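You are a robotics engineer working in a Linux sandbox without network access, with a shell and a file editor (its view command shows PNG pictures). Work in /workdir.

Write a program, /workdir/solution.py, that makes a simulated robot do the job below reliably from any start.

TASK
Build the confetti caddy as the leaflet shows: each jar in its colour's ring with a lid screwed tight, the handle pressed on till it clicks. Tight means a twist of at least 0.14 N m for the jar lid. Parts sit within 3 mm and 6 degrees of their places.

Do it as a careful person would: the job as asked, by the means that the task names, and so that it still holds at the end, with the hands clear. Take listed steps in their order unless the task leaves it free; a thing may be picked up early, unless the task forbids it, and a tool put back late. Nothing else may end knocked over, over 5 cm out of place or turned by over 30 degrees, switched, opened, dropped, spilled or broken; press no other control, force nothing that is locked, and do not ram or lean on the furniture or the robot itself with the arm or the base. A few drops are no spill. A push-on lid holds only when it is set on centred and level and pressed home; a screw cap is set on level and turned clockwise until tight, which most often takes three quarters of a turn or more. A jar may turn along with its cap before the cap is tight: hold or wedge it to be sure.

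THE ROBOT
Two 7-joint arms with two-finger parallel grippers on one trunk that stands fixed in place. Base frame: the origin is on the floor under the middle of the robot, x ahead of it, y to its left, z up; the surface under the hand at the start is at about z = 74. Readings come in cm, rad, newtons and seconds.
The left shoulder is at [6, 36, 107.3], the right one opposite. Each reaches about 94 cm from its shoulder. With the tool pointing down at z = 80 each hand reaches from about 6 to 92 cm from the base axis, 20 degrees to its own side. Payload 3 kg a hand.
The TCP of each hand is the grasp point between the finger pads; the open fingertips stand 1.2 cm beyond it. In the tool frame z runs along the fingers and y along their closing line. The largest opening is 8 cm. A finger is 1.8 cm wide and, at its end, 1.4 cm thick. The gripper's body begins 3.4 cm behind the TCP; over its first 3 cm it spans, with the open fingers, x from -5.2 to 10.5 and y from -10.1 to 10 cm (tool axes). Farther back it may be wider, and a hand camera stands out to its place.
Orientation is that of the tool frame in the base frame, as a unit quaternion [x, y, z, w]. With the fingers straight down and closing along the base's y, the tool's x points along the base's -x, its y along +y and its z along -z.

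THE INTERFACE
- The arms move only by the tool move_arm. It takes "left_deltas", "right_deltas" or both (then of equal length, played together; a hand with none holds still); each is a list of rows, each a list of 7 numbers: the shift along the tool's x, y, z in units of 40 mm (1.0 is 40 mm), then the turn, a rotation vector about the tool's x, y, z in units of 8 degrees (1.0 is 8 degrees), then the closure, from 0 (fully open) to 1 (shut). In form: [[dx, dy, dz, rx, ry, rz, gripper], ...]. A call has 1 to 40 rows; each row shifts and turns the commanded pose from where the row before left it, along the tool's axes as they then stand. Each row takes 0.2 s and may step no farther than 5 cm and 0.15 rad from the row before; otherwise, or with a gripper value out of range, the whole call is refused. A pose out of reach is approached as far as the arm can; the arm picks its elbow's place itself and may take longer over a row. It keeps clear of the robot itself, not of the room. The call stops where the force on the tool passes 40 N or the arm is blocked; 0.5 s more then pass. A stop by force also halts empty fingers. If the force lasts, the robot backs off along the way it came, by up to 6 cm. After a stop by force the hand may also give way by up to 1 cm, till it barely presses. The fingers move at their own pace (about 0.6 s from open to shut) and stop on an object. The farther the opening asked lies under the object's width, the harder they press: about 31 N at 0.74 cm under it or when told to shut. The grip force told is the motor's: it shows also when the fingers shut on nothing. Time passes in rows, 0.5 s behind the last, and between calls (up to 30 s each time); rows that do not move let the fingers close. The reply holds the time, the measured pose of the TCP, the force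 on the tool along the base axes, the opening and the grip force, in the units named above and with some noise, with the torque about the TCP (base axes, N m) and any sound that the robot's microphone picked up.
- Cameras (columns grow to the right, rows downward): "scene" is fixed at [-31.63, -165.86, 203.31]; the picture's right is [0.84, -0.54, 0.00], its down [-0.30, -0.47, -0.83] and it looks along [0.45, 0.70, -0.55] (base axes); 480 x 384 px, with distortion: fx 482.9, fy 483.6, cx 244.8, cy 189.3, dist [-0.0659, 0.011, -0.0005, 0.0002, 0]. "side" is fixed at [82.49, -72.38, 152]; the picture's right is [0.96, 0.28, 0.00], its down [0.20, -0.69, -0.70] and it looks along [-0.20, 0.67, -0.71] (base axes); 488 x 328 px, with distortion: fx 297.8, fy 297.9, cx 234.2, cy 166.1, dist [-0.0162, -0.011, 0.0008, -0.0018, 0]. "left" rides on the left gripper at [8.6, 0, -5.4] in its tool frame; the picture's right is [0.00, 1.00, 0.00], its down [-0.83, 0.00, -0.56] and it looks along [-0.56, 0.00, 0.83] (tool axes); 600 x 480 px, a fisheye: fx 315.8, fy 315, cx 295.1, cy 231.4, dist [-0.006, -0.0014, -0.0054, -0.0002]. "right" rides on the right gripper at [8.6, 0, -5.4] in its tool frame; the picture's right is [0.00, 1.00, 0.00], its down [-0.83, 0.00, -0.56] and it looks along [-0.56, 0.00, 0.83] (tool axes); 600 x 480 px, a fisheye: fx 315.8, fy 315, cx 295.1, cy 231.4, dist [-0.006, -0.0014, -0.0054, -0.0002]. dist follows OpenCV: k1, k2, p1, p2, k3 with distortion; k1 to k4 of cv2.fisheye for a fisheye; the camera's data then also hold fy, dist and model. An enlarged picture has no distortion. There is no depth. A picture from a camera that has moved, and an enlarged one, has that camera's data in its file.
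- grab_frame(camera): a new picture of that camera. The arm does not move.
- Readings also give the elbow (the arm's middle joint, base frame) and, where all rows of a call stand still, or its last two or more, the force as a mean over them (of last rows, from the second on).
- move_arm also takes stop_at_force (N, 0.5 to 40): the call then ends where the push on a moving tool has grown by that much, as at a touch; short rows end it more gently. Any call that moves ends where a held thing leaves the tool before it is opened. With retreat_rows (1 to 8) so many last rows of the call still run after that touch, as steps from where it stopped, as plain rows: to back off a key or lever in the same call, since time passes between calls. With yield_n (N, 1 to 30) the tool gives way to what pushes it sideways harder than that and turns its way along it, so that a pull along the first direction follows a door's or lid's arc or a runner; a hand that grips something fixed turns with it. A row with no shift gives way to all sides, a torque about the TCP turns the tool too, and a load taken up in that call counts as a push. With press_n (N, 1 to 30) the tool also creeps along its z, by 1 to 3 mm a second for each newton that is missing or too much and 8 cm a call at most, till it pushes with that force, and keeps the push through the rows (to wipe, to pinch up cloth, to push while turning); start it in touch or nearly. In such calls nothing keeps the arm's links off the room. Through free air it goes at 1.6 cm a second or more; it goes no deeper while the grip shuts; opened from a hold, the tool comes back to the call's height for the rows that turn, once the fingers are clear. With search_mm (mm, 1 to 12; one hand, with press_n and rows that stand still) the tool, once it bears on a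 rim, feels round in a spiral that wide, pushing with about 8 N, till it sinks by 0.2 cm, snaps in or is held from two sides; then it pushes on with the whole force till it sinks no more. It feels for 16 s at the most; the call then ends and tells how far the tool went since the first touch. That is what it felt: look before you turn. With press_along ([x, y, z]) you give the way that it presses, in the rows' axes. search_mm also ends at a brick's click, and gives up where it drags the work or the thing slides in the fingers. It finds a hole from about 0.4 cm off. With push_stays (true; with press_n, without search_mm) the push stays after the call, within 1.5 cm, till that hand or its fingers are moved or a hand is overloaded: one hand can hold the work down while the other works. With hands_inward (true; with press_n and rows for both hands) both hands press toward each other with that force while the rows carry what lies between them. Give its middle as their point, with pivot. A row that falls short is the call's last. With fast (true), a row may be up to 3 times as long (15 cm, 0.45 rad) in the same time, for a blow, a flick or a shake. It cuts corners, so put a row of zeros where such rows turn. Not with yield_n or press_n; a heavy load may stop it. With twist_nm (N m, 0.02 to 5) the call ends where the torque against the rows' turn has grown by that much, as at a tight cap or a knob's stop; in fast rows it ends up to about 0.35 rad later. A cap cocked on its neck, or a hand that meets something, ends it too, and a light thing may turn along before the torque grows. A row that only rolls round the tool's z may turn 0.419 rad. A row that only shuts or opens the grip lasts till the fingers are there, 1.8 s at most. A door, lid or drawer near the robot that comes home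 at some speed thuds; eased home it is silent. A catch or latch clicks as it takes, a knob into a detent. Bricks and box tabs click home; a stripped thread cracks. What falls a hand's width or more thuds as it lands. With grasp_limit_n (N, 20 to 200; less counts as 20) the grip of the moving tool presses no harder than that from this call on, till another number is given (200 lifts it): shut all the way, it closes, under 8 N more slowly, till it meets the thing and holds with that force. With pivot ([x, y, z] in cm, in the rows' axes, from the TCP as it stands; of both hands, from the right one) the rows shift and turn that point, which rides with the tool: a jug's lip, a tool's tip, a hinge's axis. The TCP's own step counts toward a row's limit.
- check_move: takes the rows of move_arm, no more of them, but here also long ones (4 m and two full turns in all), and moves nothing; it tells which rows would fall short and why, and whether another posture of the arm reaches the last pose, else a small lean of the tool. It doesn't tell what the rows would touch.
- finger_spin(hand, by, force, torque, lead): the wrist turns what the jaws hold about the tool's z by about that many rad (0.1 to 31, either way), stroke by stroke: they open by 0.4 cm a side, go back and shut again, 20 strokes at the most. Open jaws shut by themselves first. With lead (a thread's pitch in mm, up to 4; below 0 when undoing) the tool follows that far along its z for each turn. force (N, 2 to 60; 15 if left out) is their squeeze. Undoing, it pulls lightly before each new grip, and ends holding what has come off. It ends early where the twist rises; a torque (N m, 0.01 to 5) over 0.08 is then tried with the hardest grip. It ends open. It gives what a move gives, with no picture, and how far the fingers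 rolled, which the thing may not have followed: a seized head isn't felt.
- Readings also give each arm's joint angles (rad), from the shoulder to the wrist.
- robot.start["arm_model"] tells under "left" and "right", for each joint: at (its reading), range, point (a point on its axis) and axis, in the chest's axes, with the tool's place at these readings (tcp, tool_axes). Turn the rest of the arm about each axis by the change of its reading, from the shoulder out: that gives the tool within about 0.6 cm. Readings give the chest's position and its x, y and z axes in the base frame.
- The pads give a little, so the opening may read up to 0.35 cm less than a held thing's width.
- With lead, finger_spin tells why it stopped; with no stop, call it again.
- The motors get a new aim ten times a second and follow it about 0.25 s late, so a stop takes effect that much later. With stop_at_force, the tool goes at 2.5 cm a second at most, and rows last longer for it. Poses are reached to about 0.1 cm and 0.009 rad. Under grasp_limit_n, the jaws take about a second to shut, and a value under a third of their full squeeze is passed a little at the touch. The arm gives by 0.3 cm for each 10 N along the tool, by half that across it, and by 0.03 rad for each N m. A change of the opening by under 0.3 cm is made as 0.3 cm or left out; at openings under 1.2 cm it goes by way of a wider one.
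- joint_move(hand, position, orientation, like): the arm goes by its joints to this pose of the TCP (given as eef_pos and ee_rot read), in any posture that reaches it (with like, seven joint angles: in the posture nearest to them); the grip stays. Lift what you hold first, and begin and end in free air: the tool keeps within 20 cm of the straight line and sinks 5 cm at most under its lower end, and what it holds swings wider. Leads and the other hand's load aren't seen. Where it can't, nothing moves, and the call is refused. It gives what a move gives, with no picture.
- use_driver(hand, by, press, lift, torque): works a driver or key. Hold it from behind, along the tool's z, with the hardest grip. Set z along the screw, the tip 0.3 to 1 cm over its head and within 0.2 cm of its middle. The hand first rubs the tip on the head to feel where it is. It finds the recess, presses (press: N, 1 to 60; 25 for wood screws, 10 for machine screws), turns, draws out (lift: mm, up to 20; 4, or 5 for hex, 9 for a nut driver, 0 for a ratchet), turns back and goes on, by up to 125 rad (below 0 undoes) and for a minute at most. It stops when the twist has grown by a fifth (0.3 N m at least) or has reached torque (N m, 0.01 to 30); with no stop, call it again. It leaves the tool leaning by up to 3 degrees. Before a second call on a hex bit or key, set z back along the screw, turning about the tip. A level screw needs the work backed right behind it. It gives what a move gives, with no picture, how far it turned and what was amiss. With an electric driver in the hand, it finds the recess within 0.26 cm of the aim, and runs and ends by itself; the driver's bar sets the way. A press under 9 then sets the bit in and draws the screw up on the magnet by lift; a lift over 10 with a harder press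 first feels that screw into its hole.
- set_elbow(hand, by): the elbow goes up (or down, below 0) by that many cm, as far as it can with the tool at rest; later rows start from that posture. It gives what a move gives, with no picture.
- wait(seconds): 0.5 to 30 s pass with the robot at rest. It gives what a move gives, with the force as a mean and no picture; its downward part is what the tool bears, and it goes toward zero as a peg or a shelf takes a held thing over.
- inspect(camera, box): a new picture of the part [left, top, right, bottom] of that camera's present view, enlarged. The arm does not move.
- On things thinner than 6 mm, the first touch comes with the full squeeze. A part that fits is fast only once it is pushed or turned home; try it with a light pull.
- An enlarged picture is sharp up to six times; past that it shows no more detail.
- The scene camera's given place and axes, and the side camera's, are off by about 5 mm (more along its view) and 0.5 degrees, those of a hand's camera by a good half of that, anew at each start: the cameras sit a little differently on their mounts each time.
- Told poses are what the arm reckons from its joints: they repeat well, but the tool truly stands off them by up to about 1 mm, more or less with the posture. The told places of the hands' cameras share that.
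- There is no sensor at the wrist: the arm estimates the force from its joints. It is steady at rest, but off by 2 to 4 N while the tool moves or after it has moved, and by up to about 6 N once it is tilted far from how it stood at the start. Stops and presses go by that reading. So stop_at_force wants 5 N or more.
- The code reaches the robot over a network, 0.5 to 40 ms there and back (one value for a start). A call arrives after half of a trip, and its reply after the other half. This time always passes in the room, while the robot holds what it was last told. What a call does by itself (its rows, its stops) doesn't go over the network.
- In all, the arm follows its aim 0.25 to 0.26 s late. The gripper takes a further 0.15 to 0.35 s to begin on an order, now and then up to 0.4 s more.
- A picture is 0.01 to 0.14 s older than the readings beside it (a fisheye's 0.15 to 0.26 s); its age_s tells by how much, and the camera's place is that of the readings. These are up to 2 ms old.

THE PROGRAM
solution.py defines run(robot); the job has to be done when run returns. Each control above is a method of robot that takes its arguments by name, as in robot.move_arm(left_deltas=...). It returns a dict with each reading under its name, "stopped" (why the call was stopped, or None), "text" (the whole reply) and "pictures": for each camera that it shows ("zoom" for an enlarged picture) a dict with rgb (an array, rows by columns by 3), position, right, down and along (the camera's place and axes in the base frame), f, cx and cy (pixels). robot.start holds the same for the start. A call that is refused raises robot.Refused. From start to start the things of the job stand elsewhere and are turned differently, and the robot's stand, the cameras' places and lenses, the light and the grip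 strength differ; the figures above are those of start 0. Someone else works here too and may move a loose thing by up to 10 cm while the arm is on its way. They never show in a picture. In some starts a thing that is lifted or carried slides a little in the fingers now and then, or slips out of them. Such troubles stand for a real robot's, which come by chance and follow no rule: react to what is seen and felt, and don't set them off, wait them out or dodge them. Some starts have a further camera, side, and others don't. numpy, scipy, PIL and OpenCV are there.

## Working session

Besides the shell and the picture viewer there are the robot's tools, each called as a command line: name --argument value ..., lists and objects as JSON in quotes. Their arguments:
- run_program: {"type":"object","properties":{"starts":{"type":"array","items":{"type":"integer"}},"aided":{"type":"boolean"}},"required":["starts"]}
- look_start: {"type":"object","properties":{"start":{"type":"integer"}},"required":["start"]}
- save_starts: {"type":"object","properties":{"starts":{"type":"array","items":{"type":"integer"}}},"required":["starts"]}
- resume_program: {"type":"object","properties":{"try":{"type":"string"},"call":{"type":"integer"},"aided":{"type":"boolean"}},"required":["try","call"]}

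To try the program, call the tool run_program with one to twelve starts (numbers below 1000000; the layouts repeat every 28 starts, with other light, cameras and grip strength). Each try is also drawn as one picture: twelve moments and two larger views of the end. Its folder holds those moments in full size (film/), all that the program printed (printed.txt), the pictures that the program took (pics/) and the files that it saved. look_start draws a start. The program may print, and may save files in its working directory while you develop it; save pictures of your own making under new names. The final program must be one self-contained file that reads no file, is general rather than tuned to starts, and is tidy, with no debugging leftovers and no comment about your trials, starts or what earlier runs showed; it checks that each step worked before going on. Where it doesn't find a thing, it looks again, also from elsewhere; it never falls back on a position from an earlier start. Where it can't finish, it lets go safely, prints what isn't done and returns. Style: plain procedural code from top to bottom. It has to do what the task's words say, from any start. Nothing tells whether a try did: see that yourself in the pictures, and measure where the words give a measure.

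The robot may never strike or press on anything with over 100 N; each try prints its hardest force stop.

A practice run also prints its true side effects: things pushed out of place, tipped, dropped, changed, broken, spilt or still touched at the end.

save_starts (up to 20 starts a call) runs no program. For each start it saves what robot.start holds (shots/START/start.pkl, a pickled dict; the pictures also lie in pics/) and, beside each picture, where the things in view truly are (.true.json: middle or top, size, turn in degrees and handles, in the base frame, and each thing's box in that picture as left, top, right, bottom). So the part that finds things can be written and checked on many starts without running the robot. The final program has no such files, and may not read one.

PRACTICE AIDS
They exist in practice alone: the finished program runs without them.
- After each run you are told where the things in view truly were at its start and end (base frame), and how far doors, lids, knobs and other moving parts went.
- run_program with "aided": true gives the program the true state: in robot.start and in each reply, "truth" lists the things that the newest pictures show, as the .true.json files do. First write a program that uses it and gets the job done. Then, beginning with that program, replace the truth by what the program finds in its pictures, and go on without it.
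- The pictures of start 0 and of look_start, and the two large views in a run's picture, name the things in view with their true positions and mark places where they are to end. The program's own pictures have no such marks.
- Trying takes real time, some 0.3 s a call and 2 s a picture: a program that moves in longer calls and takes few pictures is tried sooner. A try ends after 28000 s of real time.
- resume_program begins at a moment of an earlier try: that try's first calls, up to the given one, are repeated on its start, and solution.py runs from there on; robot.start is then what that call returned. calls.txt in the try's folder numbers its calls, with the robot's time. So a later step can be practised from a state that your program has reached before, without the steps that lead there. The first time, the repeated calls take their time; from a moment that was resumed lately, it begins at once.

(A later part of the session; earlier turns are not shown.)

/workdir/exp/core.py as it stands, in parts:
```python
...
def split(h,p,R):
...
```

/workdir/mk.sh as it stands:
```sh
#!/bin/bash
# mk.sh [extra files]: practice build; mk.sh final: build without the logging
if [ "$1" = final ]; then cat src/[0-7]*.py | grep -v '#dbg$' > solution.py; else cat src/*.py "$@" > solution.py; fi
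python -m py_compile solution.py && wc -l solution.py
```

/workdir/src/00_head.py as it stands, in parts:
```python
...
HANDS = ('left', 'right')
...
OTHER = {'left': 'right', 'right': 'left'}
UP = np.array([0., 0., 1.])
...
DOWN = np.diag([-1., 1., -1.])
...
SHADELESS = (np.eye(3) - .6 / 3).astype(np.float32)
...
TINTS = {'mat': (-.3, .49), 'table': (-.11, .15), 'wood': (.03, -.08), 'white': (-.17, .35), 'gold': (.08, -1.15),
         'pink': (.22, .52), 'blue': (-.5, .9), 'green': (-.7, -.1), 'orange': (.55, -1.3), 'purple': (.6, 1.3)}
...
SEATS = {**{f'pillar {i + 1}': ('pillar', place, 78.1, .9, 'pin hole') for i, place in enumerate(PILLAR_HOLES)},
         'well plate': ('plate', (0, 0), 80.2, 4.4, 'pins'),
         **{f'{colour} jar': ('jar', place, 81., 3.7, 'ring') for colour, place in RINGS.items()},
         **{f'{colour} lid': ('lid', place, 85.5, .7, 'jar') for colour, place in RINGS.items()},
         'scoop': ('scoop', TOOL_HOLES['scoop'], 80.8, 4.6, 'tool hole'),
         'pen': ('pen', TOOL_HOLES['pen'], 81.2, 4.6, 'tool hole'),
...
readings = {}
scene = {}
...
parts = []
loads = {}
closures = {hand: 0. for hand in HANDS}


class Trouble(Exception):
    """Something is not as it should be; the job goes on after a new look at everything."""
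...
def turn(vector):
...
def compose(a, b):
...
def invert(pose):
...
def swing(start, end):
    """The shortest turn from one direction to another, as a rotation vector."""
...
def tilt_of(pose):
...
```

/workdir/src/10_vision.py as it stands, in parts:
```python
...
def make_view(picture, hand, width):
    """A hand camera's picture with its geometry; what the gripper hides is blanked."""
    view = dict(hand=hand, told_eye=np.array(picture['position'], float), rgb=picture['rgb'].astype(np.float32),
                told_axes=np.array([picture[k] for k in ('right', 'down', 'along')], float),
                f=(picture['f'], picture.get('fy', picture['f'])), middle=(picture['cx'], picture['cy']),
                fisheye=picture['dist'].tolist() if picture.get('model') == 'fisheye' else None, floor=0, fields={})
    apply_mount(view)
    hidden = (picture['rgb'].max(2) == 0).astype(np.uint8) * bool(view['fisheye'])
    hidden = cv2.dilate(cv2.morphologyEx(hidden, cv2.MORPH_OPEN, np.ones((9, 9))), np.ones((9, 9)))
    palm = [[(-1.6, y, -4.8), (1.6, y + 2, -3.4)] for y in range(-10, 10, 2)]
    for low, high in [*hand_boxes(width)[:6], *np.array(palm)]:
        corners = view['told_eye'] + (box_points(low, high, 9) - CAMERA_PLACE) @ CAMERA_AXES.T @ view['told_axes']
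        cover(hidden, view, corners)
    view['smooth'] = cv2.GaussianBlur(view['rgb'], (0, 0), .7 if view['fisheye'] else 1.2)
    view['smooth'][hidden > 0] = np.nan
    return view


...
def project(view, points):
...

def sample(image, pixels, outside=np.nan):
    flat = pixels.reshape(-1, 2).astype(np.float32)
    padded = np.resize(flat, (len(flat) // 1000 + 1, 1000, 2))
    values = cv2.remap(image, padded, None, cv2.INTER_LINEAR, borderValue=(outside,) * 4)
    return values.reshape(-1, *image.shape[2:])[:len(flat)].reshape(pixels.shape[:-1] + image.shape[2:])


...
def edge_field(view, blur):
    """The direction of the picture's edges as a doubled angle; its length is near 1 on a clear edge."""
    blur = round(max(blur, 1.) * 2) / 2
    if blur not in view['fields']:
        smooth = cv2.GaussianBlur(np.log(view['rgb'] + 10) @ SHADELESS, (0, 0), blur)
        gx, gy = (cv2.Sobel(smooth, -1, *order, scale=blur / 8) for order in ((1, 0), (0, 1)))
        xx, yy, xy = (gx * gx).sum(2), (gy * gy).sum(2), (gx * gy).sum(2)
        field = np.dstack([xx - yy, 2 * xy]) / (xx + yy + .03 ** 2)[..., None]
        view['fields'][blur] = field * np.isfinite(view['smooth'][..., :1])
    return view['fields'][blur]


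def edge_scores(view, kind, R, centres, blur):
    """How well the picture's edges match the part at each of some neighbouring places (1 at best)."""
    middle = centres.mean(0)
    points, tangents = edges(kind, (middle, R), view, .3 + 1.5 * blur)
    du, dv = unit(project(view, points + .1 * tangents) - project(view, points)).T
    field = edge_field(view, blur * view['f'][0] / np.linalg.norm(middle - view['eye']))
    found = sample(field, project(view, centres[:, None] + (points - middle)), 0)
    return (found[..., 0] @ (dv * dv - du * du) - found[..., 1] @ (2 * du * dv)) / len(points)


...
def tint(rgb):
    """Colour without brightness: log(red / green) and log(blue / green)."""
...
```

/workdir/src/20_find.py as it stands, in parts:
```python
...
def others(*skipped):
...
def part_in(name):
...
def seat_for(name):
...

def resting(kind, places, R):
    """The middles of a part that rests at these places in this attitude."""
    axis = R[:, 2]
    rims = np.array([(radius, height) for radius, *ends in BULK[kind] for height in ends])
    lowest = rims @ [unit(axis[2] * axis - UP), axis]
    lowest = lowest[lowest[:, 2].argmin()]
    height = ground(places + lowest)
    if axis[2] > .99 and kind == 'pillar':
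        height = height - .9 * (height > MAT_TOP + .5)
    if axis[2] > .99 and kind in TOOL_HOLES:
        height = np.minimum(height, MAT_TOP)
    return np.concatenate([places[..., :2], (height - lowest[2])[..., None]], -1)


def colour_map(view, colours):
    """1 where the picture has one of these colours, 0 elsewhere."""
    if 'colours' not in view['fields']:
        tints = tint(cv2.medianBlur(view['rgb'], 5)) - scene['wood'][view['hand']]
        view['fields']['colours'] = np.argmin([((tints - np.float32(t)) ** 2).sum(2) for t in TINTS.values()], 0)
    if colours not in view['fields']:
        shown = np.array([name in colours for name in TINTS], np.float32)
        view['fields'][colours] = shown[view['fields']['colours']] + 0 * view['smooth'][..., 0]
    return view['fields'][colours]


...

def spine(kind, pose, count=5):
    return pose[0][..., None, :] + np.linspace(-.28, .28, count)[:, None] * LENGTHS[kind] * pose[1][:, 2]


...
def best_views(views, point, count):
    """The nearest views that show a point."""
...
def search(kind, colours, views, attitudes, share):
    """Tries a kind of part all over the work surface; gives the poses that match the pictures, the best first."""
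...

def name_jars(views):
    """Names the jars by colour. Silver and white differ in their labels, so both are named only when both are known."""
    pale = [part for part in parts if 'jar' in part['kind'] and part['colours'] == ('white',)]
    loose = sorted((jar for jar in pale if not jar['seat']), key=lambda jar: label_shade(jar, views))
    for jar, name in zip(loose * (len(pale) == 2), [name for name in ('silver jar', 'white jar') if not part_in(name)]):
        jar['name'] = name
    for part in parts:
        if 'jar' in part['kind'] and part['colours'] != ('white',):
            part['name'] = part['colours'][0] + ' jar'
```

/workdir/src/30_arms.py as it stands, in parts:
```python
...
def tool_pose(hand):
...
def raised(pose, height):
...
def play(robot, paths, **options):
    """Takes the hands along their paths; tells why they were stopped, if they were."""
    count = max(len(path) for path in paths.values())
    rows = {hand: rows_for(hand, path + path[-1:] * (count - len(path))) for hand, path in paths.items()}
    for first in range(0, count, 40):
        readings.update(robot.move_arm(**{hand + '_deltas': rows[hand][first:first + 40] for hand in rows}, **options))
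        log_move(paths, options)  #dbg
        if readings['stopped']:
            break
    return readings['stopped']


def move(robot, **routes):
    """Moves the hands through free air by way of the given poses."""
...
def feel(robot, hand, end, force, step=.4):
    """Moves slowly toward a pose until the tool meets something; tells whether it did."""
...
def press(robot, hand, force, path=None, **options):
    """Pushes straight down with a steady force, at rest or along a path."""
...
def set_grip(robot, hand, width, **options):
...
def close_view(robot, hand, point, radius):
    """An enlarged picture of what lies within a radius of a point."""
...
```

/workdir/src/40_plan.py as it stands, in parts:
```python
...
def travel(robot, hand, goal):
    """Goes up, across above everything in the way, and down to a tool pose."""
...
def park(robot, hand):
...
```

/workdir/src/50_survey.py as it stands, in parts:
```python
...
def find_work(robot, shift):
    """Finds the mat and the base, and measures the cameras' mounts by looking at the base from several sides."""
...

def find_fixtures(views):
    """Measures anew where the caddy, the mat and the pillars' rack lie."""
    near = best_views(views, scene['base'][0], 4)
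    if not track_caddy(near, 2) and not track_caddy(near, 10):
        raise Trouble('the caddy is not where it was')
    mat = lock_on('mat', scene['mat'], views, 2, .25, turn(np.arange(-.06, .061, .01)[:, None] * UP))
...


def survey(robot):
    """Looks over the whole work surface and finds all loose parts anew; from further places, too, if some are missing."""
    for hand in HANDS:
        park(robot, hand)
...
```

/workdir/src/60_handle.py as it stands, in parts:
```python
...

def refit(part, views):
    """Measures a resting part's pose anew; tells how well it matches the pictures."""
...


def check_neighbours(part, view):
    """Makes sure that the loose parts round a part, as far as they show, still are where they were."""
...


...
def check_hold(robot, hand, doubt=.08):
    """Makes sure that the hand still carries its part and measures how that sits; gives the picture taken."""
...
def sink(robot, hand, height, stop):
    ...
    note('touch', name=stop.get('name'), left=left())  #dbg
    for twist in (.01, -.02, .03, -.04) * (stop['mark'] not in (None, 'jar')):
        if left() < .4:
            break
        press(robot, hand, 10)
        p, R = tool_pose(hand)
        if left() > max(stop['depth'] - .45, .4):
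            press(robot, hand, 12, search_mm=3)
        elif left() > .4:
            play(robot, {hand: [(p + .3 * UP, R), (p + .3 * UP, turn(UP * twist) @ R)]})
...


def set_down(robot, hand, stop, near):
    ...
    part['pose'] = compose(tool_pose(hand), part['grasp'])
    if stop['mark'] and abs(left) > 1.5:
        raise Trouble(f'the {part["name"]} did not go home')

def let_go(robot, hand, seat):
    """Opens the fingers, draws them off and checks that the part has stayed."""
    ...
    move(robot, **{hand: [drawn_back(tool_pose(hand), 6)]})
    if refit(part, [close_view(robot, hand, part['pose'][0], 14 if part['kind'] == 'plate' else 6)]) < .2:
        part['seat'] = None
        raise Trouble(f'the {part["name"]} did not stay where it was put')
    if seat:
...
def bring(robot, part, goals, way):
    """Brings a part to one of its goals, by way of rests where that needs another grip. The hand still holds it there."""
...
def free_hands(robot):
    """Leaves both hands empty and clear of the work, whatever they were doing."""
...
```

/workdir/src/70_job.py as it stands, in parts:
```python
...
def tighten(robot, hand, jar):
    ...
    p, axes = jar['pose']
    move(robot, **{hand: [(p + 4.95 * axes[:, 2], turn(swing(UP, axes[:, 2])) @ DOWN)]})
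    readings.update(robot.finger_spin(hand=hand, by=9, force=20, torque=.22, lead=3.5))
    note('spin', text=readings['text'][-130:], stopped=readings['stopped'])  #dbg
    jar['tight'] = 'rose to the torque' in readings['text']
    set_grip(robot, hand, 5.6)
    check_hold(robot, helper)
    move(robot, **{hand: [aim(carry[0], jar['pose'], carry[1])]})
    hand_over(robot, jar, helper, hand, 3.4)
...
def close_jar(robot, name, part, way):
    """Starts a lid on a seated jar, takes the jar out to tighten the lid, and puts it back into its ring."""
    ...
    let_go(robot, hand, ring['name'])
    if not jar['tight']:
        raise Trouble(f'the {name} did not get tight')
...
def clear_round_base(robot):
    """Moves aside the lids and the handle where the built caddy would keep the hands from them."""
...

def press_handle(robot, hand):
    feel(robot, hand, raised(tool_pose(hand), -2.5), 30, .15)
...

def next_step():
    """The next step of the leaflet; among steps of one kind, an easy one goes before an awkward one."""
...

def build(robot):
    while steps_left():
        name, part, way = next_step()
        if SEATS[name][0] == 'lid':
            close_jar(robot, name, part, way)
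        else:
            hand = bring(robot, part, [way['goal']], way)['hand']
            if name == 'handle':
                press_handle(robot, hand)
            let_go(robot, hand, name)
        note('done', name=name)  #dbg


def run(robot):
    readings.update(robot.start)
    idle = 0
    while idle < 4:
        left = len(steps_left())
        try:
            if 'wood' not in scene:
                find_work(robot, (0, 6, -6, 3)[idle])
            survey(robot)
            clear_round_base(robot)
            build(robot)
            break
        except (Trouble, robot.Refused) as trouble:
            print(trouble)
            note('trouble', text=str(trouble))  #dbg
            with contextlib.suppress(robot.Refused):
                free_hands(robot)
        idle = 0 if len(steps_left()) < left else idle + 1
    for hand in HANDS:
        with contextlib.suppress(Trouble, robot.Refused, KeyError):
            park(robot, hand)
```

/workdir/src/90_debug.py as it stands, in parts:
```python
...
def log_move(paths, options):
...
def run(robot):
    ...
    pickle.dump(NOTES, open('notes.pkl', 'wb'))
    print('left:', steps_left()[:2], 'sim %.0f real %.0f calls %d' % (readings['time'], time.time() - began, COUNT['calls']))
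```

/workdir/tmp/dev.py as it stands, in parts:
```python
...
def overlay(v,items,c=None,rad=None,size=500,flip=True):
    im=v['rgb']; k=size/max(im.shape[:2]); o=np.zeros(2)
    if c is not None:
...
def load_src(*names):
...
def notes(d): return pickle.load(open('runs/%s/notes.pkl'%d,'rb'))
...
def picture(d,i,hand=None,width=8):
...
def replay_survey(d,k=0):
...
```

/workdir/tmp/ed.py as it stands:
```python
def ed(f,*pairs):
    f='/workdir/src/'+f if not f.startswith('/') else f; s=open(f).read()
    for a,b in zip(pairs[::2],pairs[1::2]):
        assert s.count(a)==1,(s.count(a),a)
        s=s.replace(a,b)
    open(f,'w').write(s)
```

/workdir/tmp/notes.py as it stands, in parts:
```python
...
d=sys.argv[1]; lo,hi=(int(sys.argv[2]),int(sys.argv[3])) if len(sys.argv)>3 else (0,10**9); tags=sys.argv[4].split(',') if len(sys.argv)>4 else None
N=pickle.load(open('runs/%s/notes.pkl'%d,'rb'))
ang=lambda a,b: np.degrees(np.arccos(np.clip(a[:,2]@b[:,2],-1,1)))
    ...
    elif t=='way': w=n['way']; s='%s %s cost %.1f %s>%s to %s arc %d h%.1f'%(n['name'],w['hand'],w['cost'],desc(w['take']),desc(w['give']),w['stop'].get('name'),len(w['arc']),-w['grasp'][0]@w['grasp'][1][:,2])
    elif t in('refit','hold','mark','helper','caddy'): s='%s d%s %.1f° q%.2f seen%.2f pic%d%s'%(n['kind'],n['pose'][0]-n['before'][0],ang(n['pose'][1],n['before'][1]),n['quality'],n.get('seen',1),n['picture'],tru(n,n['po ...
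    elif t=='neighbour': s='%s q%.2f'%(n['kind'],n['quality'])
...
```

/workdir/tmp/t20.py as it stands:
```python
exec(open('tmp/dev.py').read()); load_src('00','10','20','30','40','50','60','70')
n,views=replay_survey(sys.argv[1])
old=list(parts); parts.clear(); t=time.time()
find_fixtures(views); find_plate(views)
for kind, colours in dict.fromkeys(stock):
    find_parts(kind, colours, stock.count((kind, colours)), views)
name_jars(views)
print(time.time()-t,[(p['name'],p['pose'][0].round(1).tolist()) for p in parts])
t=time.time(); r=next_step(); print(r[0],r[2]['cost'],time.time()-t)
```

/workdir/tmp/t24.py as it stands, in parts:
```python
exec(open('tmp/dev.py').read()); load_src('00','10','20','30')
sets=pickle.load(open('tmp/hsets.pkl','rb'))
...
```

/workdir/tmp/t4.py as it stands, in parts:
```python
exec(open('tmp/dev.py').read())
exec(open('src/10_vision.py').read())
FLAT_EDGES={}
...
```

```bash
cd /workdir && python - <<'E'
exec(open('tmp/ed.py').read())
ed('00_head.py',"loads = {}\n","loads = {}\nsounds = []\n")
ed('30_arms.py',"""        log_move(paths, options)  #dbg
""","""        sounds.append(str(readings.pop('heard', '')))
        log_move(paths, options)  #dbg
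""")
ed('20_find.py','''def resting(kind, places, R):''','''def sits_in(part, name):
    p, R = compose(invert(seat_for(name)['pose']), part['pose'])
    return np.linalg.norm(p) < .45 and tilt_of((p, R)) < .1


def resting(kind, places, R):''')
s=open('src/60_handle.py').read(); i=s.index('def refit('); j=s.index('def check_neighbours')
refit=s[i:j]; open('src/60_handle.py','w').write(s[:i]+s[j:])
ed('50_survey.py','def survey(robot):',refit+'''def check_seats(views):
    """Measures the seated parts anew. One that is off its seat counts as loose again; one that is gone is forgotten."""
    covered = ('plate', 'pillar') if part_in('well plate') else ()
    for part in [part for part in parts if part['seat'] and part['kind'] not in covered]:
        if refit(part, best_views(views, part['pose'][0], 6)) < .2:
            parts[:] = others(part)
        elif sits_in(part, part['seat']):
            part['pose'] = seat_for(part['seat'])['pose']
        else:
            part['seat'] = None


def survey(robot):''',
"""        find_fixtures(views)
""","""        find_fixtures(views)
        check_seats(views)
""",
"""    name_jars(views)
""","""    name_jars(views)
    for part, name in itertools.product(parts, SEATS):
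        if part['name'] in (name, 'pillar') and SEATS[name][0] in part['kind'] and sits_in(part, name):
            part.update(seat=name, pose=seat_for(name)['pose'])
""")
ed('60_handle.py',"""    for twist in (.01, -.02, .03, -.04) * (stop['mark'] not in (None, 'jar')):
        if left() < .4:
            break""","""    for twist in (.01, -.02, .03, -.04) * bool(stop['mark']):
        if left() < .35:
            break""",
"""max(stop['depth'] - .45, .4):""","""max(stop['depth'] - .45, .35):""",
"""        elif left() > .4:""","""        elif left() > .35:""",
"""abs(left) > 1.5:""","""abs(left) > .5:""",
"""    if refit(part, [close_view(robot, hand, part['pose'][0], 14 if part['kind'] == 'plate' else 6)]) < .2:
        part['seat'] = None
""","""    quality = refit(part, [close_view(robot, hand, part['pose'][0], 14 if part['kind'] == 'plate' else 6)])
    if quality < .2 or seat and not sits_in(part, seat):
        part['seat'] = None
""")
s=open('src/70_job.py').read()
s=s[:s.index('def press_handle')]+'''def press_handle(robot, handle, way):
    """Pushes the handle down on its post with the shut fingertips, harder and harder until it clicks."""
    hand, R = way['hand'], way['give']
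    clicked = lambda: any('snap' in sound for sound in sounds)
    if not clicked():
        park(robot, OTHER[hand])
        touching = handle['pose'][0] + 4.2 * UP - 1.15 * R[:, 2], R
        travel(robot, hand, raised(touching, 3))
        set_grip(robot, hand, 0)
        feel(robot, hand, raised(touching, -1), 6, .2)
        for force in 12, 18, 24, 30:
            if not clicked():
                press(robot, hand, force)
                note('press', force=force, z=tool_pose(hand)[0] - touching[0], clicked=clicked())  #dbg
        if not clicked():
            feel(robot, hand, raised(tool_pose(hand), -.4), 8, .05)
        move(robot, **{hand: [raised(touching, 5)]})
    handle['fast'] = clicked()
    if not handle['fast']:
        raise Trouble('the handle did not click')


def steps_left():
    """The steps that are not done; a lid has to be tight on a seated jar, and the handle has to have clicked."""
    done = [part['seat'] for part in parts if part['kind'] != 'handle']
    done += [part['seat'].replace('jar', 'lid') for part in parts if part['seat'] and part.get('fast')]
    return [name for name in SEATS if name not in done]


def parts_for(name):
    """The parts that could go to a seat: upright ones before others, near ones before far ones."""
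    kind, begun = SEATS[name][0], part_in(name.replace('lid', 'jar'))
    if begun and begun['kind'] != 'jar':
        return [begun]
    loose = [part for part in parts if part['name'] in (name, kind) and part['name'] != 'jar' and not part['seat']]
    return sorted(loose, key=lambda part: (tilt_of(part['pose']) > .1, np.linalg.norm(part['pose'][0] - seat_for(name)['pose'][0])))


'''+s[s.index('def next_step'):s.index('def build')]+'''def build(robot):
    while steps_left():
        name, part, way = next_step()
        if SEATS[name][0] == 'lid':
            close_jar(robot, name, part, way)
        elif part['seat']:
            press_handle(robot, part, way)
        else:
            sounds.clear()
            let_go(robot, bring(robot, part, [way['goal']], way)['hand'], name)
        note('done', name=name)  #dbg


def run(robot):
    readings.update(robot.start)
    fewest, idle = len(SEATS), 0
    while idle < 5:
        try:
            if 'wood' not in scene:
                find_work(robot, (0, 6, -6, 3, -3)[idle])
            survey(robot)
            if not steps_left():
                break
            clear_round_base(robot)
            build(robot)
        except (Trouble, robot.Refused) as trouble:
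            print('Looking again:', trouble)
            note('trouble', text=str(trouble))  #dbg
            with contextlib.suppress(robot.Refused):
                free_hands(robot)
        idle = 0 if len(steps_left()) < fewest else idle + 1
        fewest = min(fewest, len(steps_left()))
    for hand in HANDS:
        with contextlib.suppress(Trouble, robot.Refused, KeyError):
            park(robot, hand)
    print('Not done: ' + ', '.join(steps_left()) if steps_left() else 'The caddy is built.')
'''
open('src/70_job.py','w').write(s)
ed('70_job.py',"""    jar['tight'] = 'rose to the torque' in readings['text']
    set_grip(robot, hand, 5.6)
    check_hold(robot, helper)
""","""    jar['fast'] = 'rose to the torque' in str(readings['stopped'])
    move(robot, **{hand: [over]})
    close_view(robot, helper, jar['pose'][0], 7); note('spun', name=jar['name'])  #dbg
    # The felt twist is noisy, so a last stroke goes on until the lightly shut fingers slide on the lid.
    set_grip(robot, hand, 0, grasp_limit_n=24)
    play(robot, {hand: [(over[0], over[1] @ turn(UP * angle)) for angle in np.linspace(.1, .8, 8)]})
    set_grip(robot, hand, 5.6, grasp_limit_n=200)
    check_hold(robot, helper)
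    note('spun', name=jar['name'])  #dbg
""",
"""    move(robot, **{hand: [(p + 4.95 * axes[:, 2], turn(swing(UP, axes[:, 2])) @ DOWN)]})
""","""    over = p + 4.95 * axes[:, 2], turn(swing(UP, axes[:, 2])) @ DOWN
    move(robot, **{hand: [over]})
""",
"if not jar['tight']:","if not jar['fast']:")
ed('90_debug.py',"print('left:', steps_left()[:2], 'sim","print('sim")
E
cat > tmp/t25.py <<'E'
exec(open('tmp/dev.py').read()); load_src('00','10','20','30','40','50','60','70')
def note(tag,**k):
    if tag=='refit': print('  ',k['kind'],(k['pose'][0]-k['before'][0]).round(2),'%.1f° q%.2f'%(np.degrees(tilt_of(k['pose'])),k['quality']))
for k in map(int,sys.argv[2:]):
    n,views=replay_survey(sys.argv[1],k); t=time.time(); check_seats(views); print(k,time.time()-t,[p['name'] for p in parts if not p['seat']],len(parts))
E
python tmp/t25.py 027_start7 1 2 3
```

```text
   jar [ 0.13  0.1  -0.07] 0.0° q0.52
   jar [ 0.    0.05 -0.06] 0.0° q0.53
   jar [ 0.04 -0.07 -0.03] 0.0° q0.62
   jar [-0.05  0.01 -0.04] 0.0° q0.60
   jar [ 0.11  0.08 -0.05] 0.0° q0.62
1 2.3894317150115967 ['scoop', 'pen', 'pink jar', 'lid', 'lid', 'lid', 'lid', 'lid', 'handle'] 19
   closed jar [-0.08  0.14  0.  ] 0.0° q0.38
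   closed jar [ 0.07  0.13 -0.02] 0.0° q0.48
   jar [-0.01 -0.03 -0.02] 0.0° q0.60
   jar [-0.01  0.11 -0.03] 0.0° q0.59
   closed jar [-0.1   0.14  0.01] 0.0° q0.37
2 2.315349817276001 ['scoop', 'pen', 'white jar', 'lid', 'lid', 'handle'] 16
   closed jar [-0.04  0.07 -0.  ] 0.0° q0.32
   closed jar [-0.02  0.13 -0.01] 0.0° q0.50
   closed jar [-0.68 -0.41 -0.  ] 0.0° q0.16
   closed jar [ 0.02  0.09 -0.  ] 0.0° q0.49
   closed jar [0.07 0.02 0.02] 0.0° q0.42
   scoop [0.08 0.03 0.  ] 0.0° q0.74
   pen [ 0.01  0.14 -0.  ] 0.0° q0.61
   closed jar [ 0.11  0.05 -0.  ] 0.0° q0.45
   handle [-0.61  0.14 -0.01] 0.0° q0.17
3 3.827543020248413 [] 12
```

```bash
cd /workdir && ./mk.sh && python tmp/t20.py 025_start7 | tail -1 && cat > tmp/sum.py <<'E'
# sum.py RUNPREFIX : one short account per start
import sys,glob,pickle,re,numpy as np
for d in sorted(glob.glob('runs/%s_start*'%sys.argv[1]),key=lambda d:int(d.split('start')[1])):
    if len(sys.argv)>2 and d.split('start')[1] not in sys.argv[2:]: continue
    try: N=pickle.load(open(d+'/notes.pkl','rb'))
    except Exception as e: print(d,e); continue
    out=[]; k=0
    for n in N:
        if n['tag']=='done': k+=1; last=n['name']
        if n['tag']=='trouble': out.append('\n    c%d after %d: %s'%(n['call'],k,n['text'][:110]))
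        if n['tag']=='survey' and len(n['parts'])+sum(p['kind']=='closed jar' for p in n['parts'])<20: out.append('\n    c%d survey has %d'%(n['call'],len(n['parts'])+sum(p['kind']=='closed jar' for p in n['parts'])))
        if n['tag']=='move' and 'passed its limit' in (n['stopped'] or ''): out.append('\n    c%d %s'%(n['call'],re.sub(r'\(the readings.*?\)|; the comm.*','',n['stopped'])[15:120]))
        if n['tag']=='move' and 'heard' in n['text'] and 'snap' not in n['text']: out.append('\n    c%d %s'%(n['call'],re.search('heard.*',n['text'])[0]))
    S=[n for n in N if n['tag']=='search']
    print(d[5:],'done',k,'searches',len(S),'time %d'%N[-1]['time'],open(d+'/printed.txt').read().strip().split('\n')[-2][:90],*out)
E
```

```text
1539 solution.py
pillar 1 1.6662863363053864 0.6386914253234863
```

run_program --starts '[0,1,2,3,4,5,6,8,9,10,11,12]' --aided true

```text
start 0: the program ran to its end; ended at 1348 s after 770 calls; force stops 0; side effects: none; picture: runs/030_start0/film.png
truly, at the start (base frame, cm): wooden pillar middle [65.9, 38.8, 77.5], turned -90.0 degrees; wooden pillar middle [65.9, 33.6, 77.5], turned -90.0 degrees; wooden pillar middle [70.0, 27.2, 77.2], turned -11.0 degrees; wooden pillar middle [55.7, 28.5, 77.2], turned -165.0 degrees; well plate middle [79.4, 30.0, 77.4], turned -90.0 degrees; white confetti jar middle [85.3, -27.4, 79.2], turned 1.0 degrees; gold confetti jar middle [64.4, -23.0, 79.2], turned 134.0 degrees; silver confetti jar middle [81.9, -34.4, 79.2], turned 155.0 degrees; pink confetti jar middle [74.0, -40.2, 79.2], turned 82.0 degrees; blue confetti jar middle [73.7, -22.8, 79.2], turned -34.0 degrees; green confetti jar middle [74.0, -31.9, 79.2], turned -22.0 degrees; confetti scoop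 middle [58.6, 32.5, 80.0], turned -90.0 degrees; picker pen middle [58.6, 38.5, 80.4], turned -90.0 degrees; jar lid middle [52.0, -22.9, 74.7], turned -107.0 degrees; jar lid middle [60.4, -29.8, 75.5], turned -172.0 degrees; jar lid middle [58.6, -36.9, 75.5], turned 90.0 degrees
truly, at the end (base frame, cm): wooden pillar middle [69.5, 11.4, 78.1], turned -90.0 degrees; wooden pillar middle [78.5, 10.4, 78.1], turned 76.0 degrees; wooden pillar middle [78.4, -9.2, 78.1], turned 123.0 degrees; wooden pillar middle [69.4, -10.0, 78.1], turned 0.0 degrees; well plate middle [73.9, 0.6, 81.0], turned -91.0 degrees; white confetti jar middle [70.6, 6.8, 81.0], turned 0.0 degrees; gold confetti jar middle [70.5, 0.5, 81.0], turned 147.0 degrees; silver confetti jar middle [70.5, -5.6, 81.0], turned -161.0 degrees; pink confetti jar middle [77.4, 6.7, 81.0], turned -92.0 degrees; blue confetti jar middle [77.3, 0.6, 81.0], turned -2.0 degrees; green confetti jar middle [77.2, -5.6, 81.0], turned 23.0 degrees; confetti scoop middle [58.6, 32.5, 80.0], turned -90.0 degrees; picker pen middle [58.6, 38.5, 80.4], turned -90.0 degrees; jar lid middle [52.0, -22.9, 74.7], turned -107.0 degrees; jar lid middle [60.4, -29.8, 75.5], turned -172.0 degrees; jar lid middle [58.6, -36.9, 75.5], turned 90.0 degrees
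Looking again: the left arm did not get to its aim
Looking again: the right arm did not get to its aim
Looking again: the right arm did not get to its aim
Looking again: no part for the blue jar is in sight and in reach
Looking again: no part for the blue jar is in sight and in reach
Looking again: no part for the blue jar is in sight and in reach
Looking again: no part for the blue jar is in sight and in reach
Looking again: no part for the blue jar is in sight and in reach
Not done: blue jar, blue lid, green lid, white lid, gold lid, silver lid, scoop, pen, handle
sim 1348 real 2566 calls 770

start 1: the simulator could not run this start; take another

start 2: the simulator could not run this start; take another

start 3: the simulator could not run this start; take another

start 4: the program ran to its end; ended at 1289 s after 656 calls; force stops 1, the hardest at 40 N; side effects: none; picture: runs/030_start4/film.png
truly, at the start (base frame, cm): wooden pillar middle [70.9, 33.8, 77.5], turned -90.0 degrees; wooden pillar middle [70.9, 28.6, 77.5], turned -90.0 degrees; wooden pillar middle [70.9, 23.4, 77.5], turned -90.0 degrees; wooden pillar middle [59.3, 12.7, 77.2], turned 155.0 degrees; well plate middle [84.4, 25.0, 77.4], turned -90.0 degrees; white confetti jar middle [56.9, -38.1, 78.4], turned 28.0 degrees; gold confetti jar middle [87.6, -27.8, 79.2], turned -170.0 degrees; silver confetti jar middle [87.6, -41.9, 79.2], turned 0.0 degrees; pink confetti jar middle [79.9, -39.3, 79.2], turned -16.0 degrees; blue confetti jar middle [88.5, -34.5, 79.2], turned 93.0 degrees; green confetti jar middle [79.4, -33.7, 79.2], turned 0.0 degrees; confetti scoop middle [63.6, 27.5, 80.0], turned -90.0 degrees; picker pen middle [63.6, 33.5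, 80.4], turned -90.0 degrees; jar lid middle [60.5, -23.4, 75.5], turned 150.0 degrees; jar lid middle [64.4, -36.7, 75.5], turned 76.0 degrees; jar lid middle [67.9, -44.9, 75.5], turned -5.0 degrees
truly, at the end (base frame, cm): wooden pillar middle [74.5, 6.1, 78.1], turned -65.0 degrees; wooden pillar middle [74.3, -15.3, 78.1], turned 106.0 degrees; wooden pillar middle [83.5, 5.1, 78.1], turned 78.0 degrees; wooden pillar middle [83.3, -14.5, 78.1], turned 142.0 degrees; well plate middle [78.9, -4.6, 81.0], turned -90.0 degrees; white confetti jar middle [75.6, 1.6, 81.0], turned -1.0 degrees; gold confetti jar middle [75.6, -4.6, 81.0], turned -125.0 degrees; silver confetti jar middle [75.4, -10.9, 81.0], turned 42.0 degrees; pink confetti jar middle [82.4, 1.5, 81.0], turned -79.0 degrees; blue confetti jar middle [82.3, -4.7, 81.0], turned 126.0 degrees; green confetti jar middle [82.4, -10.7, 81.0], turned -6.0 degrees; confetti scoop middle [63.6, 27.5, 80.0], turned -90.0 degrees; picker pen middle [63.6, 33.5, 80.4], turned -90.0 degrees; jar lid middle [82.3, -4.7, 85.2], turned 171.0 degrees; jar lid middle [64.4, -36.7, 75.5], turned 76.0 degrees; jar lid middle [67.9, -44.9, 75.5], turned -5.0 degrees
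Looking again: the left arm did not get to its aim
Looking again: the lid of the green jar does not turn
Looking again: the fingers missed the green jar
Looking again: the fingers missed the green jar
Looking again: the fingers missed the green jar
Looking again: the fingers missed the green jar
Looking again: the fingers missed the green jar
Not done: green lid, white lid, gold lid, silver lid, scoop, pen, handle
sim 1289 real 2518 calls 656

start 5: the simulator could not run this start; take another

start 6: the program ran to its end; ended at 1848 s after 869 calls; force stops 0; side effects: none; picture: runs/030_start6/film.png
truly, at the start (base frame, cm): wooden pillar middle [57.4, 29.4, 77.2], turned 172.0 degrees; wooden pillar middle [60.9, 33.6, 77.5], turned -90.0 degrees; wooden pillar middle [63.3, 28.3, 77.2], turned -157.0 degrees; wooden pillar middle [50.0, 23.9, 77.2], turned 128.0 degrees; well plate middle [74.4, 30.0, 77.4], turned -90.0 degrees; white confetti jar middle [79.7, -25.8, 79.2], turned 4.0 degrees; gold confetti jar middle [80.8, -14.3, 79.2], turned 64.0 degrees; silver confetti jar middle [63.6, -16.6, 79.2], turned 95.0 degrees; pink confetti jar middle [66.4, -35.0, 79.2], turned 36.0 degrees; blue confetti jar middle [69.7, -17.2, 79.2], turned -91.0 degrees; green confetti jar middle [73.9, -27.0, 79.2], turned -63.0 degrees; confetti scoop middle [53.6, 32.5, 80.0], turned -90.0 degrees; picker pen middle [53.6, 38.5, 80.4], turned -90.0 degrees; jar lid middle [55.0, -18.9, 75.5], turned -131.0 degrees; jar lid middle [73.0, -38.4, 75.5], turned 178.0 degrees; jar lid middle [58.2, -34.8, 75.5], turned -114.0 degrees
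truly, at the end (base frame, cm): wooden pillar middle [64.5, 11.3, 78.1], turned 77.0 degrees; wooden pillar middle [73.5, -9.2, 78.1], turned -49.0 degrees; wooden pillar middle [64.5, -10.1, 78.1], turned 69.0 degrees; well plate middle [69.0, 0.7, 81.0], turned -90.0 degrees; white confetti jar middle [65.6, 6.8, 81.0], turned 0.0 degrees; gold confetti jar middle [65.6, 0.6, 81.0], turned 58.0 degrees; silver confetti jar middle [65.5, -5.7, 81.0], turned 79.0 degrees; pink confetti jar middle [72.4, 6.8, 81.0], turned -178.0 degrees; blue confetti jar middle [72.4, 0.6, 81.0], turned -154.0 degrees; green confetti jar middle [72.4, -5.7, 81.0], turned -126.0 degrees; confetti scoop middle [68.9, 11.2, 80.8], turned 150.0 degrees; picker pen middle [69.0, -10.0, 81.2], turned 19.0 degrees; jar lid middle [72.4, 6.8, 85.2], turned 74.0 degrees; jar lid middle [65.6, 6.8, 85.2], turned 33.0 degrees; jar lid middle [72.4, -5.7, 85.2], turned 112.0 degrees; jar lid middle [65.5, -5.7, 85.2], turned 22.0 degrees
Looking again: the pillar did not stay where it was put
Looking again: the pen did not go home
Looking again: the handle did not stay where it was put
Looking again: no part for the handle is in sight and in reach
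Looking again: no part for the handle is in sight and in reach
Looking again: no part for the handle is in sight and in reach
Looking again: no part for the handle is in sight and in reach
Looking again: no part for the handle is in sight and in reach
Not done: handle
sim 1848 real 3326 calls 869

start 8: the program ran to its end; ended at 1759 s after 817 calls; force stops 1, the hardest at 40 N; side effects: none; picture: runs/030_start8/film.png
truly, at the start (base frame, cm): wooden pillar middle [65.9, 33.8, 77.5], turned -90.0 degrees; wooden pillar middle [65.9, 28.6, 77.5], turned -90.0 degrees; wooden pillar middle [68.5, 23.8, 77.2], turned -108.0 degrees; wooden pillar middle [69.2, 10.2, 77.2], turned 86.0 degrees; well plate middle [79.4, 25.0, 77.4], turned -90.0 degrees; white confetti jar middle [57.9, -19.6, 79.2], turned -156.0 degrees; gold confetti jar middle [56.6, -27.8, 79.2], turned -74.0 degrees; silver confetti jar middle [55.0, -45.2, 79.2], turned -160.0 degrees; pink confetti jar middle [78.3, -44.0, 79.2], turned -165.0 degrees; blue confetti jar middle [82.6, -28.1, 79.2], turned 68.0 degrees; green confetti jar middle [72.4, -34.5, 79.2], turned 83.0 degrees; confetti scoop middle [58.6, 27.5, 80.0], turned -90.0 degrees; picker pen middle [58.6, 33.5, 80.4], turned -90.0 degrees; jar lid middle [79.9, -22.3, 75.5], turned 167.0 degrees; jar lid middle [59.3, -37.5, 75.5], turned 132.0 degrees; jar lid middle [65.7, -36.6, 75.5], turned -161.0 degrees
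truly, at the end (base frame, cm): wooden pillar middle [69.5, 6.2, 78.1], turned 46.0 degrees; wooden pillar middle [69.3, -15.2, 78.1], turned 104.0 degrees; wooden pillar middle [78.5, 5.2, 78.1], turned -108.0 degrees; wooden pillar middle [78.3, -14.4, 78.1], turned -20.0 degrees; well plate middle [74.0, -4.6, 81.0], turned -90.0 degrees; white confetti jar middle [70.7, 1.7, 81.0], turned -172.0 degrees; gold confetti jar middle [70.6, -4.6, 81.0], turned 8.0 degrees; silver confetti jar middle [70.5, -10.8, 81.0], turned -111.0 degrees; pink confetti jar middle [77.4, 1.5, 81.0], turned 1.0 degrees; blue confetti jar middle [77.3, -4.6, 81.0], turned 149.0 degrees; green confetti jar middle [77.2, -10.8, 81.0], turned 116.0 degrees; confetti scoop middle [74.1, 6.1, 80.8], turned 149.0 degrees; picker pen middle [73.8, -15.2, 81.2], turned -150.0 degrees; jar lid middle [77.4, 1.5, 85.2], turned -161.0 degrees; jar lid middle [70.6, -4.6, 85.2], turned 25.0 degrees; jar lid middle [70.7, 1.7, 85.2], turned 18.0 degrees
Looking again: the right arm did not get to its aim
Looking again: the lid is not where it was
The caddy is built.
sim 1759 real 3263 calls 817

start 9: the simulator could not run this start; take another

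start 10: the simulator could not run this start; take another

start 11: the simulator could not run this start; take another

start 12: the simulator could not run this start; take another
```

```bash
cd /workdir; for d in runs/030_*; do echo $d $(ls $d | grep -v state | tr '\n' ' '); done; python tmp/sum.py 030 0 4 6 8; free -g | head -2; df -h . | tail -1; du -sh runs/030_start8
```

```text
runs/030_start0 calls.txt film film.png notes.pkl pics printed.txt solution.py
runs/030_start1 notes.pkl pics printed.txt solution.py
runs/030_start10 pics printed.txt solution.py
runs/030_start11 pics printed.txt solution.py
runs/030_start12 pics printed.txt solution.py
runs/030_start2 pics printed.txt solution.py
runs/030_start3 pics printed.txt solution.py
runs/030_start4 calls.txt film film.png notes.pkl pics printed.txt solution.py
runs/030_start5 pics printed.txt solution.py
runs/030_start6 calls.txt film film.png notes.pkl pics printed.txt solution.py
runs/030_start8 calls.txt film film.png notes.pkl pics printed.txt solution.py
runs/030_start9 notes.pkl pics printed.txt solution.py
030_start0 done 12 searches 6 time 1348 Not done: blue jar, blue lid, green lid, white lid, gold lid, silver lid, scoop, pen, hand 
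    c122 after 3: the left arm did not get to its aim 
    c281 after 9: the right arm did not get to its aim 
    c435 after 12: the right arm did not get to its aim 
    c502 survey has 18 
    c502 after 12: no part for the blue jar is in sight and in reach 
    c567 survey has 18 
    c567 after 12: no part for the blue jar is in sight and in reach 
    c631 survey has 18 
    c631 after 12: no part for the blue jar is in sight and in reach 
    c699 survey has 18 
    c699 after 12: no part for the blue jar is in sight and in reach 
    c764 survey has 18 
    c764 after 12: no part for the blue jar is in sight and in reach
030_start4 done 13 searches 1 time 1289 Not done: green lid, white lid, gold lid, silver lid, scoop, pen, handle 
    c81 1 (left hand): the force on the tool passed its limit at 40 N  
    c122 after 3: the left arm did not get to its aim 
    c462 after 13: the lid of the green jar does not turn 
    c499 after 13: the fingers missed the green jar 
    c536 after 13: the fingers missed the green jar 
    c573 after 13: the fingers missed the green jar 
    c610 after 13: the fingers missed the green jar 
    c649 after 13: the fingers missed the green jar
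030_start6 done 18 searches 9 time 1848 Not done: handle 
    c68 after 0: the pillar did not stay where it was put 
    c654 after 17: the pen did not go home 
    c727 after 18: the handle did not stay where it was put 
    c759 after 18: no part for the handle is in sight and in reach 
    c785 after 18: no part for the handle is in sight and in reach 
    c811 after 18: no part for the handle is in sight and in reach 
    c837 after 18: no part for the handle is in sight and in reach 
    c863 after 18: no part for the handle is in sight and in reach
030_start8 done 21 searches 6 time 1759 The caddy is built. 
    c302 after 11: the right arm did not get to its aim 
    c363 1 (left hand): the force on the tool passed its limit at 40 N  
    c401 after 12: the lid is not where it was
               total        used        free      shared  buff/cache   available
Mem:               3           0           3           0           0           3
/dev/vda        252G  3.7G   78G   5% /
104M	runs/030_start8
```

```bash
cd /workdir && cat >> tmp/t20.py <<'E'
import resource; print('peak MB',resource.getrusage(resource.RUSAGE_SELF).ru_maxrss//1024, 'fields MB',sum(f.nbytes for v in views for f in v['fields'].values())/1e6, [k for k in views[0]['fields'] if isinstance(k,float)])
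E
python tmp/t20.py 030_start8 | cut -c1-200; python -c "
import numpy,cv2,resource
from scipy.optimize import least_squares
from scipy.spatial.transform import Rotation
print(resource.getrusage(resource.RUSAGE_SELF).ru_maxrss//1024)"
```

```text
17.723755598068237 [('plate', [79.4, 25.1, 76.5]), ('scoop', [58.5, 27.6, 80.0]), ('pen', [58.5, 33.6, 80.4]), ('pink jar', [78.4, -44.0, 79.1]), ('blue jar', [82.6, -28.1, 79.2]), ('green jar', [72.4
pillar 1 0.5146941386954703 0.6748523712158203
peak MB 413 fields MB 223.488 [1.5, 1.0]
89
```

```bash
cd /workdir && python - <<'E'
exec(open('tmp/ed.py').read())
ed('10_vision.py',"rgb=picture['rgb'].astype(np.float32),","rgb=np.ascontiguousarray(picture['rgb']),",
"cv2.GaussianBlur(view['rgb'], (0, 0), .7","cv2.GaussianBlur(np.float32(view['rgb']), (0, 0), .7",
"np.log(view['rgb'] + 10) @ SHADELESS","np.log(np.float32(view['rgb']) + 10) @ SHADELESS",
"its length is near 1 on a clear edge.","its length is near 1000 on a clear edge.",
"view['fields'][blur] = field * np.isfinite(view['smooth'][..., :1])","view['fields'][blur] = np.int16(1000 * field * np.isfinite(view['smooth'][..., :1]))",
"found[..., 1] @ (2 * du * dv)) / len(points)","found[..., 1] @ (2 * du * dv)) / (1000 * len(points))",
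"def sample(image, pixels, outside=np.nan):","def sample(image, pixels, outside=np.nan, blend=cv2.INTER_LINEAR):",
"None, cv2.INTER_LINEAR, borderValue","None, blend, borderValue")
s=open('src/20_find.py').read(); i=s.index('def colour_map'); j=s.index('def spine')
s=s[:i]+'''def colour_map(view):
    """For each pixel, the number of the nearest of the TINTS, counted from 1; 0 where the picture is blanked."""
    if 'colours' not in view['fields']:
        tints = tint(np.float32(cv2.medianBlur(view['rgb'], 5))) - scene['wood'][view['hand']]
        nearest = np.argmin([((tints - np.float32(t)) ** 2).sum(2) for t in TINTS.values()], 0)
        view['fields']['colours'] = np.uint8((nearest + 1) * np.isfinite(view['smooth'][..., 0]))
    return view['fields']['colours']


def colour_share(colours, views, points):
    """The share of the views in which each point has one of these colours."""
    wanted = np.array([False] + [name in colours for name in TINTS])
    shown = np.array([sample(colour_map(view), project(view, points), 0, cv2.INTER_NEAREST) for view in views])
    return wanted[shown].sum(0) / np.maximum((shown > 0).sum(0), min(len(views), 2))


'''+s[j:]
open('src/20_find.py','w').write(s)
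ed('/workdir/tmp/dev.py',"im=v['rgb']; k=size","im=np.float32(v['rgb']); k=size")
E
python tmp/t20.py 030_start8 | cut -c1-1200; python tmp/notes.py 030_start0 112 123 way,move,hold,trouble | cut -c1-160;  python tmp/notes.py 030_start0 272 282 way,move,hold,trouble | cut -c1-160; python tmp/notes.py 030_start0 425 470 way,move,hold,trouble,touch,refit | cut -c1-160
```

```text
20.166218757629395 [('plate', [79.4, 25.1, 76.5]), ('scoop', [58.5, 27.6, 80.0]), ('pen', [58.5, 33.6, 80.4]), ('pink jar', [78.4, -44.0, 79.1]), ('blue jar', [82.6, -28.1, 79.2]), ('green jar', [72.4, -34.5, 79.1]), ('gold jar', [56.6, -27.8, 79.1]), ('white jar', [57.9, -19.7, 79.1]), ('silver jar', [55.1, -45.2, 79.0]), ('lid', [59.4, -37.5, 75.4]), ('lid', [65.8, -36.6, 75.3]), ('lid', [66.8, -29.3, 75.4]), ('lid', [68.1, -23.8, 75.4]), ('lid', [79.8, -22.3, 75.5]), ('lid', [65.4, -45.9, 75.4]), ('handle', [58.2, 4.3, 76.1]), ('pillar', [68.5, 23.9, 77.1]), ('pillar', [69.2, 10.3, 77.1]), ('pillar', [65.9, 33.9, 77.4]), ('pillar', [65.9, 28.7, 77.5])]
pillar 1 0.5146941386954703 0.7015585899353027
peak MB 236 fields MB 46.08 [1.5, 1.0]
112 228s move {'left': [-0.08, -0.04, 0.11]} {} 
115 230s move {'left': [-0.07, -0.01, -0.01]} {} 
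117 232s move {'left': [0.06, 0.02, 0.02]} {} 
118 234s move {'left': [-0.08, -0.06, -0.06]} {'stop_at_force': 7} 
119 236s move {'left': [0.0, -0.02, 0.01]} {} 
120 240s move {'left': [0.01, 0.01, 0.03]} {'stop_at_force': 20} 
121 240s hold pillar d[-0.01  0.05 -0.03] 0.4° q0.71 seen0.68 pic53 err[ 0.03 -0.03 -0.1 ] [0.6  0.71 0.73 0.65]
122 244s move {'left': [-0.75, 5.07, 2.08]} {} stopped in row 17 (left hand): the held thing left the tool; the commanded pose is now the
122 244s trouble text=the left arm did not get to its aim
123 245s move {'right': [0.0, 0.0, 0.0]} {} 
274 541s move {'right': [0.04, 0.05, -0.03]} {} 
276 543s move {'right': [0.02, 0.03, -0.01]} {} 
277 545s move {'right': [0.02, -0.06, 0.05]} {'stop_at_force': 7} 
278 546s move {'right': [-0.03, 0.03, 0.13]} {} 
279 550s move {'right': [-0.08, 0.01, -0.12]} {'stop_at_force': 20} 
280 550s hold jar d[-0.03  0.03  0.  ] 0.2° q0.78 seen0.88 pic111 err[ 0.05  0.06 -0.08] [0.78 0.78 0.78 0.78]
281 552s move {'right': [-9.7, -23.53, 0.05]} {} stopped in row 4 (right hand): the held thing left the tool; the commanded pose is now the
281 552s trouble text=the right arm did not get to its aim
282 553s move {'left': [0.0, -0.04, -0.01]} {} 
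426 848s move {'right': [-0.02, 0.05, -0.03]} {} 
427 851s move {'right': [0.07, -0.01, 0.6]} {'stop_at_force': 7} stopped in row 12 (right hand): the force on the tool changed by as much as was asked; the
427 851s touch blue lid left -0.00
428 856s move {'right': [-0.0, 0.2, -0.13]} {'press_n': 6} 
429 857s move {'right': [-0.03, 0.02, 0.0]} {} 
430 861s move {'right': [0.12, -0.22, -0.28]} {} 
431 863s move {'right': [-0.02, 0.01, -0.01]} {} 
432 866s move {'right': [-0.07, 0.19, -0.07]} {'press_n': 6} 
433 870s move {'right': [0.08, -0.19, -0.4]} {'stop_at_force': 20} 
434 870s hold closed jar d[ 0.03  0.1  -0.06] 0.2° q0.42 seen0.85 pic158 err[-0.   -0.06 -0.35] [0.28 0.42 0.49 0.52]
435 872s move {'right': [17.44, 4.07, -1.28]} {} 
435 872s trouble text=the right arm did not get to its aim
436 873s move {'left': [-0.01, 0.0, 0.0]} {} 
437 875s move {'left': [0.0, 0.0, 0.01]} {} 
438 876s move {'left': [0.05, 0.05, -0.05]} {} 
439 877s move {'right': [-0.06, -0.06, -4.39]} {} 
440 888s move {'right': [-0.06, 0.02, 14.03]} {'stop_at_force': 7} 
441 891s move {'right': [-0.1, 0.12, 11.03]} {'stop_at_force': 7} stopped in row 11 (right hand): the force on the tool changed by as much as was asked; the
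442 892s move {'right': [-0.06, -0.1, -0.05]} {} 
443 894s move {'right': [0.0, 0.02, 0.07]} {} 
444 895s move {'left': [0.0, 0.0, 0.0]} {} 
445 900s move {'right': [0.08, -0.1, -0.02]} {} 
446 901s move {'right': [0.0, 0.0, 0.0]} {} 
447 903s move {'left': [-0.05, -0.06, -0.02], 'right': [0.09, 0.12, -0.05]} {} 
450 906s move {'left': [0.06, -0.02, -0.03], 'right': [0.08, 0.08, 0.1]} {} 
453 908s move {'left': [-0.06, -0.03, 0.01], 'right': [-0.1, -0.05, -0.06]} {} 
456 912s move {'left': [-0.03, 0.0, 0.07], 'right': [0.13, 0.0, 0.01]} {} 
459 914s move {'left': [-0.04, -0.01, 0.01], 'right': [-0.01, 0.07, 0.01]} {} 
462 916s move {'left': [0.02, 0.07, 0.06], 'right': [-0.05, -0.01, 0.04]} {} 
464 916s refit closed jar d[-0.01  0.02 -0.02] 0.0° q0.43 seen0.82 pic170 err[-0.07  0.02 -0.05]
464 916s refit jar d[ 0.03  0.08 -0.02] 0.0° q0.56 seen0.81 pic170 err[ 0.05 -0.02 -0.05]
464 916s refit jar d[ 0.05 -0.02 -0.04] 0.0° q0.62 seen1.00 pic170 err[-0.01 -0.06 -0.08]
464 916s refit jar d[ 0.04 -0.07 -0.01] 0.0° q0.64 seen0.06 pic170 err[ 0.02 -0.   -0.05]
464 916s refit jar d[ 0.13  0.01 -0.02] 0.0° q0.64 seen0.16 pic170 err[ 0.05 -0.03 -0.05]
465 931s move {'left': [-0.06, -0.04, 0.06], 'right': [0.05, -0.07, 0.0]} {} 
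468 934s move {'left': [0.1, 0.02, -0.04], 'right': [0.04, -0.02, -0.01]} {} 
```

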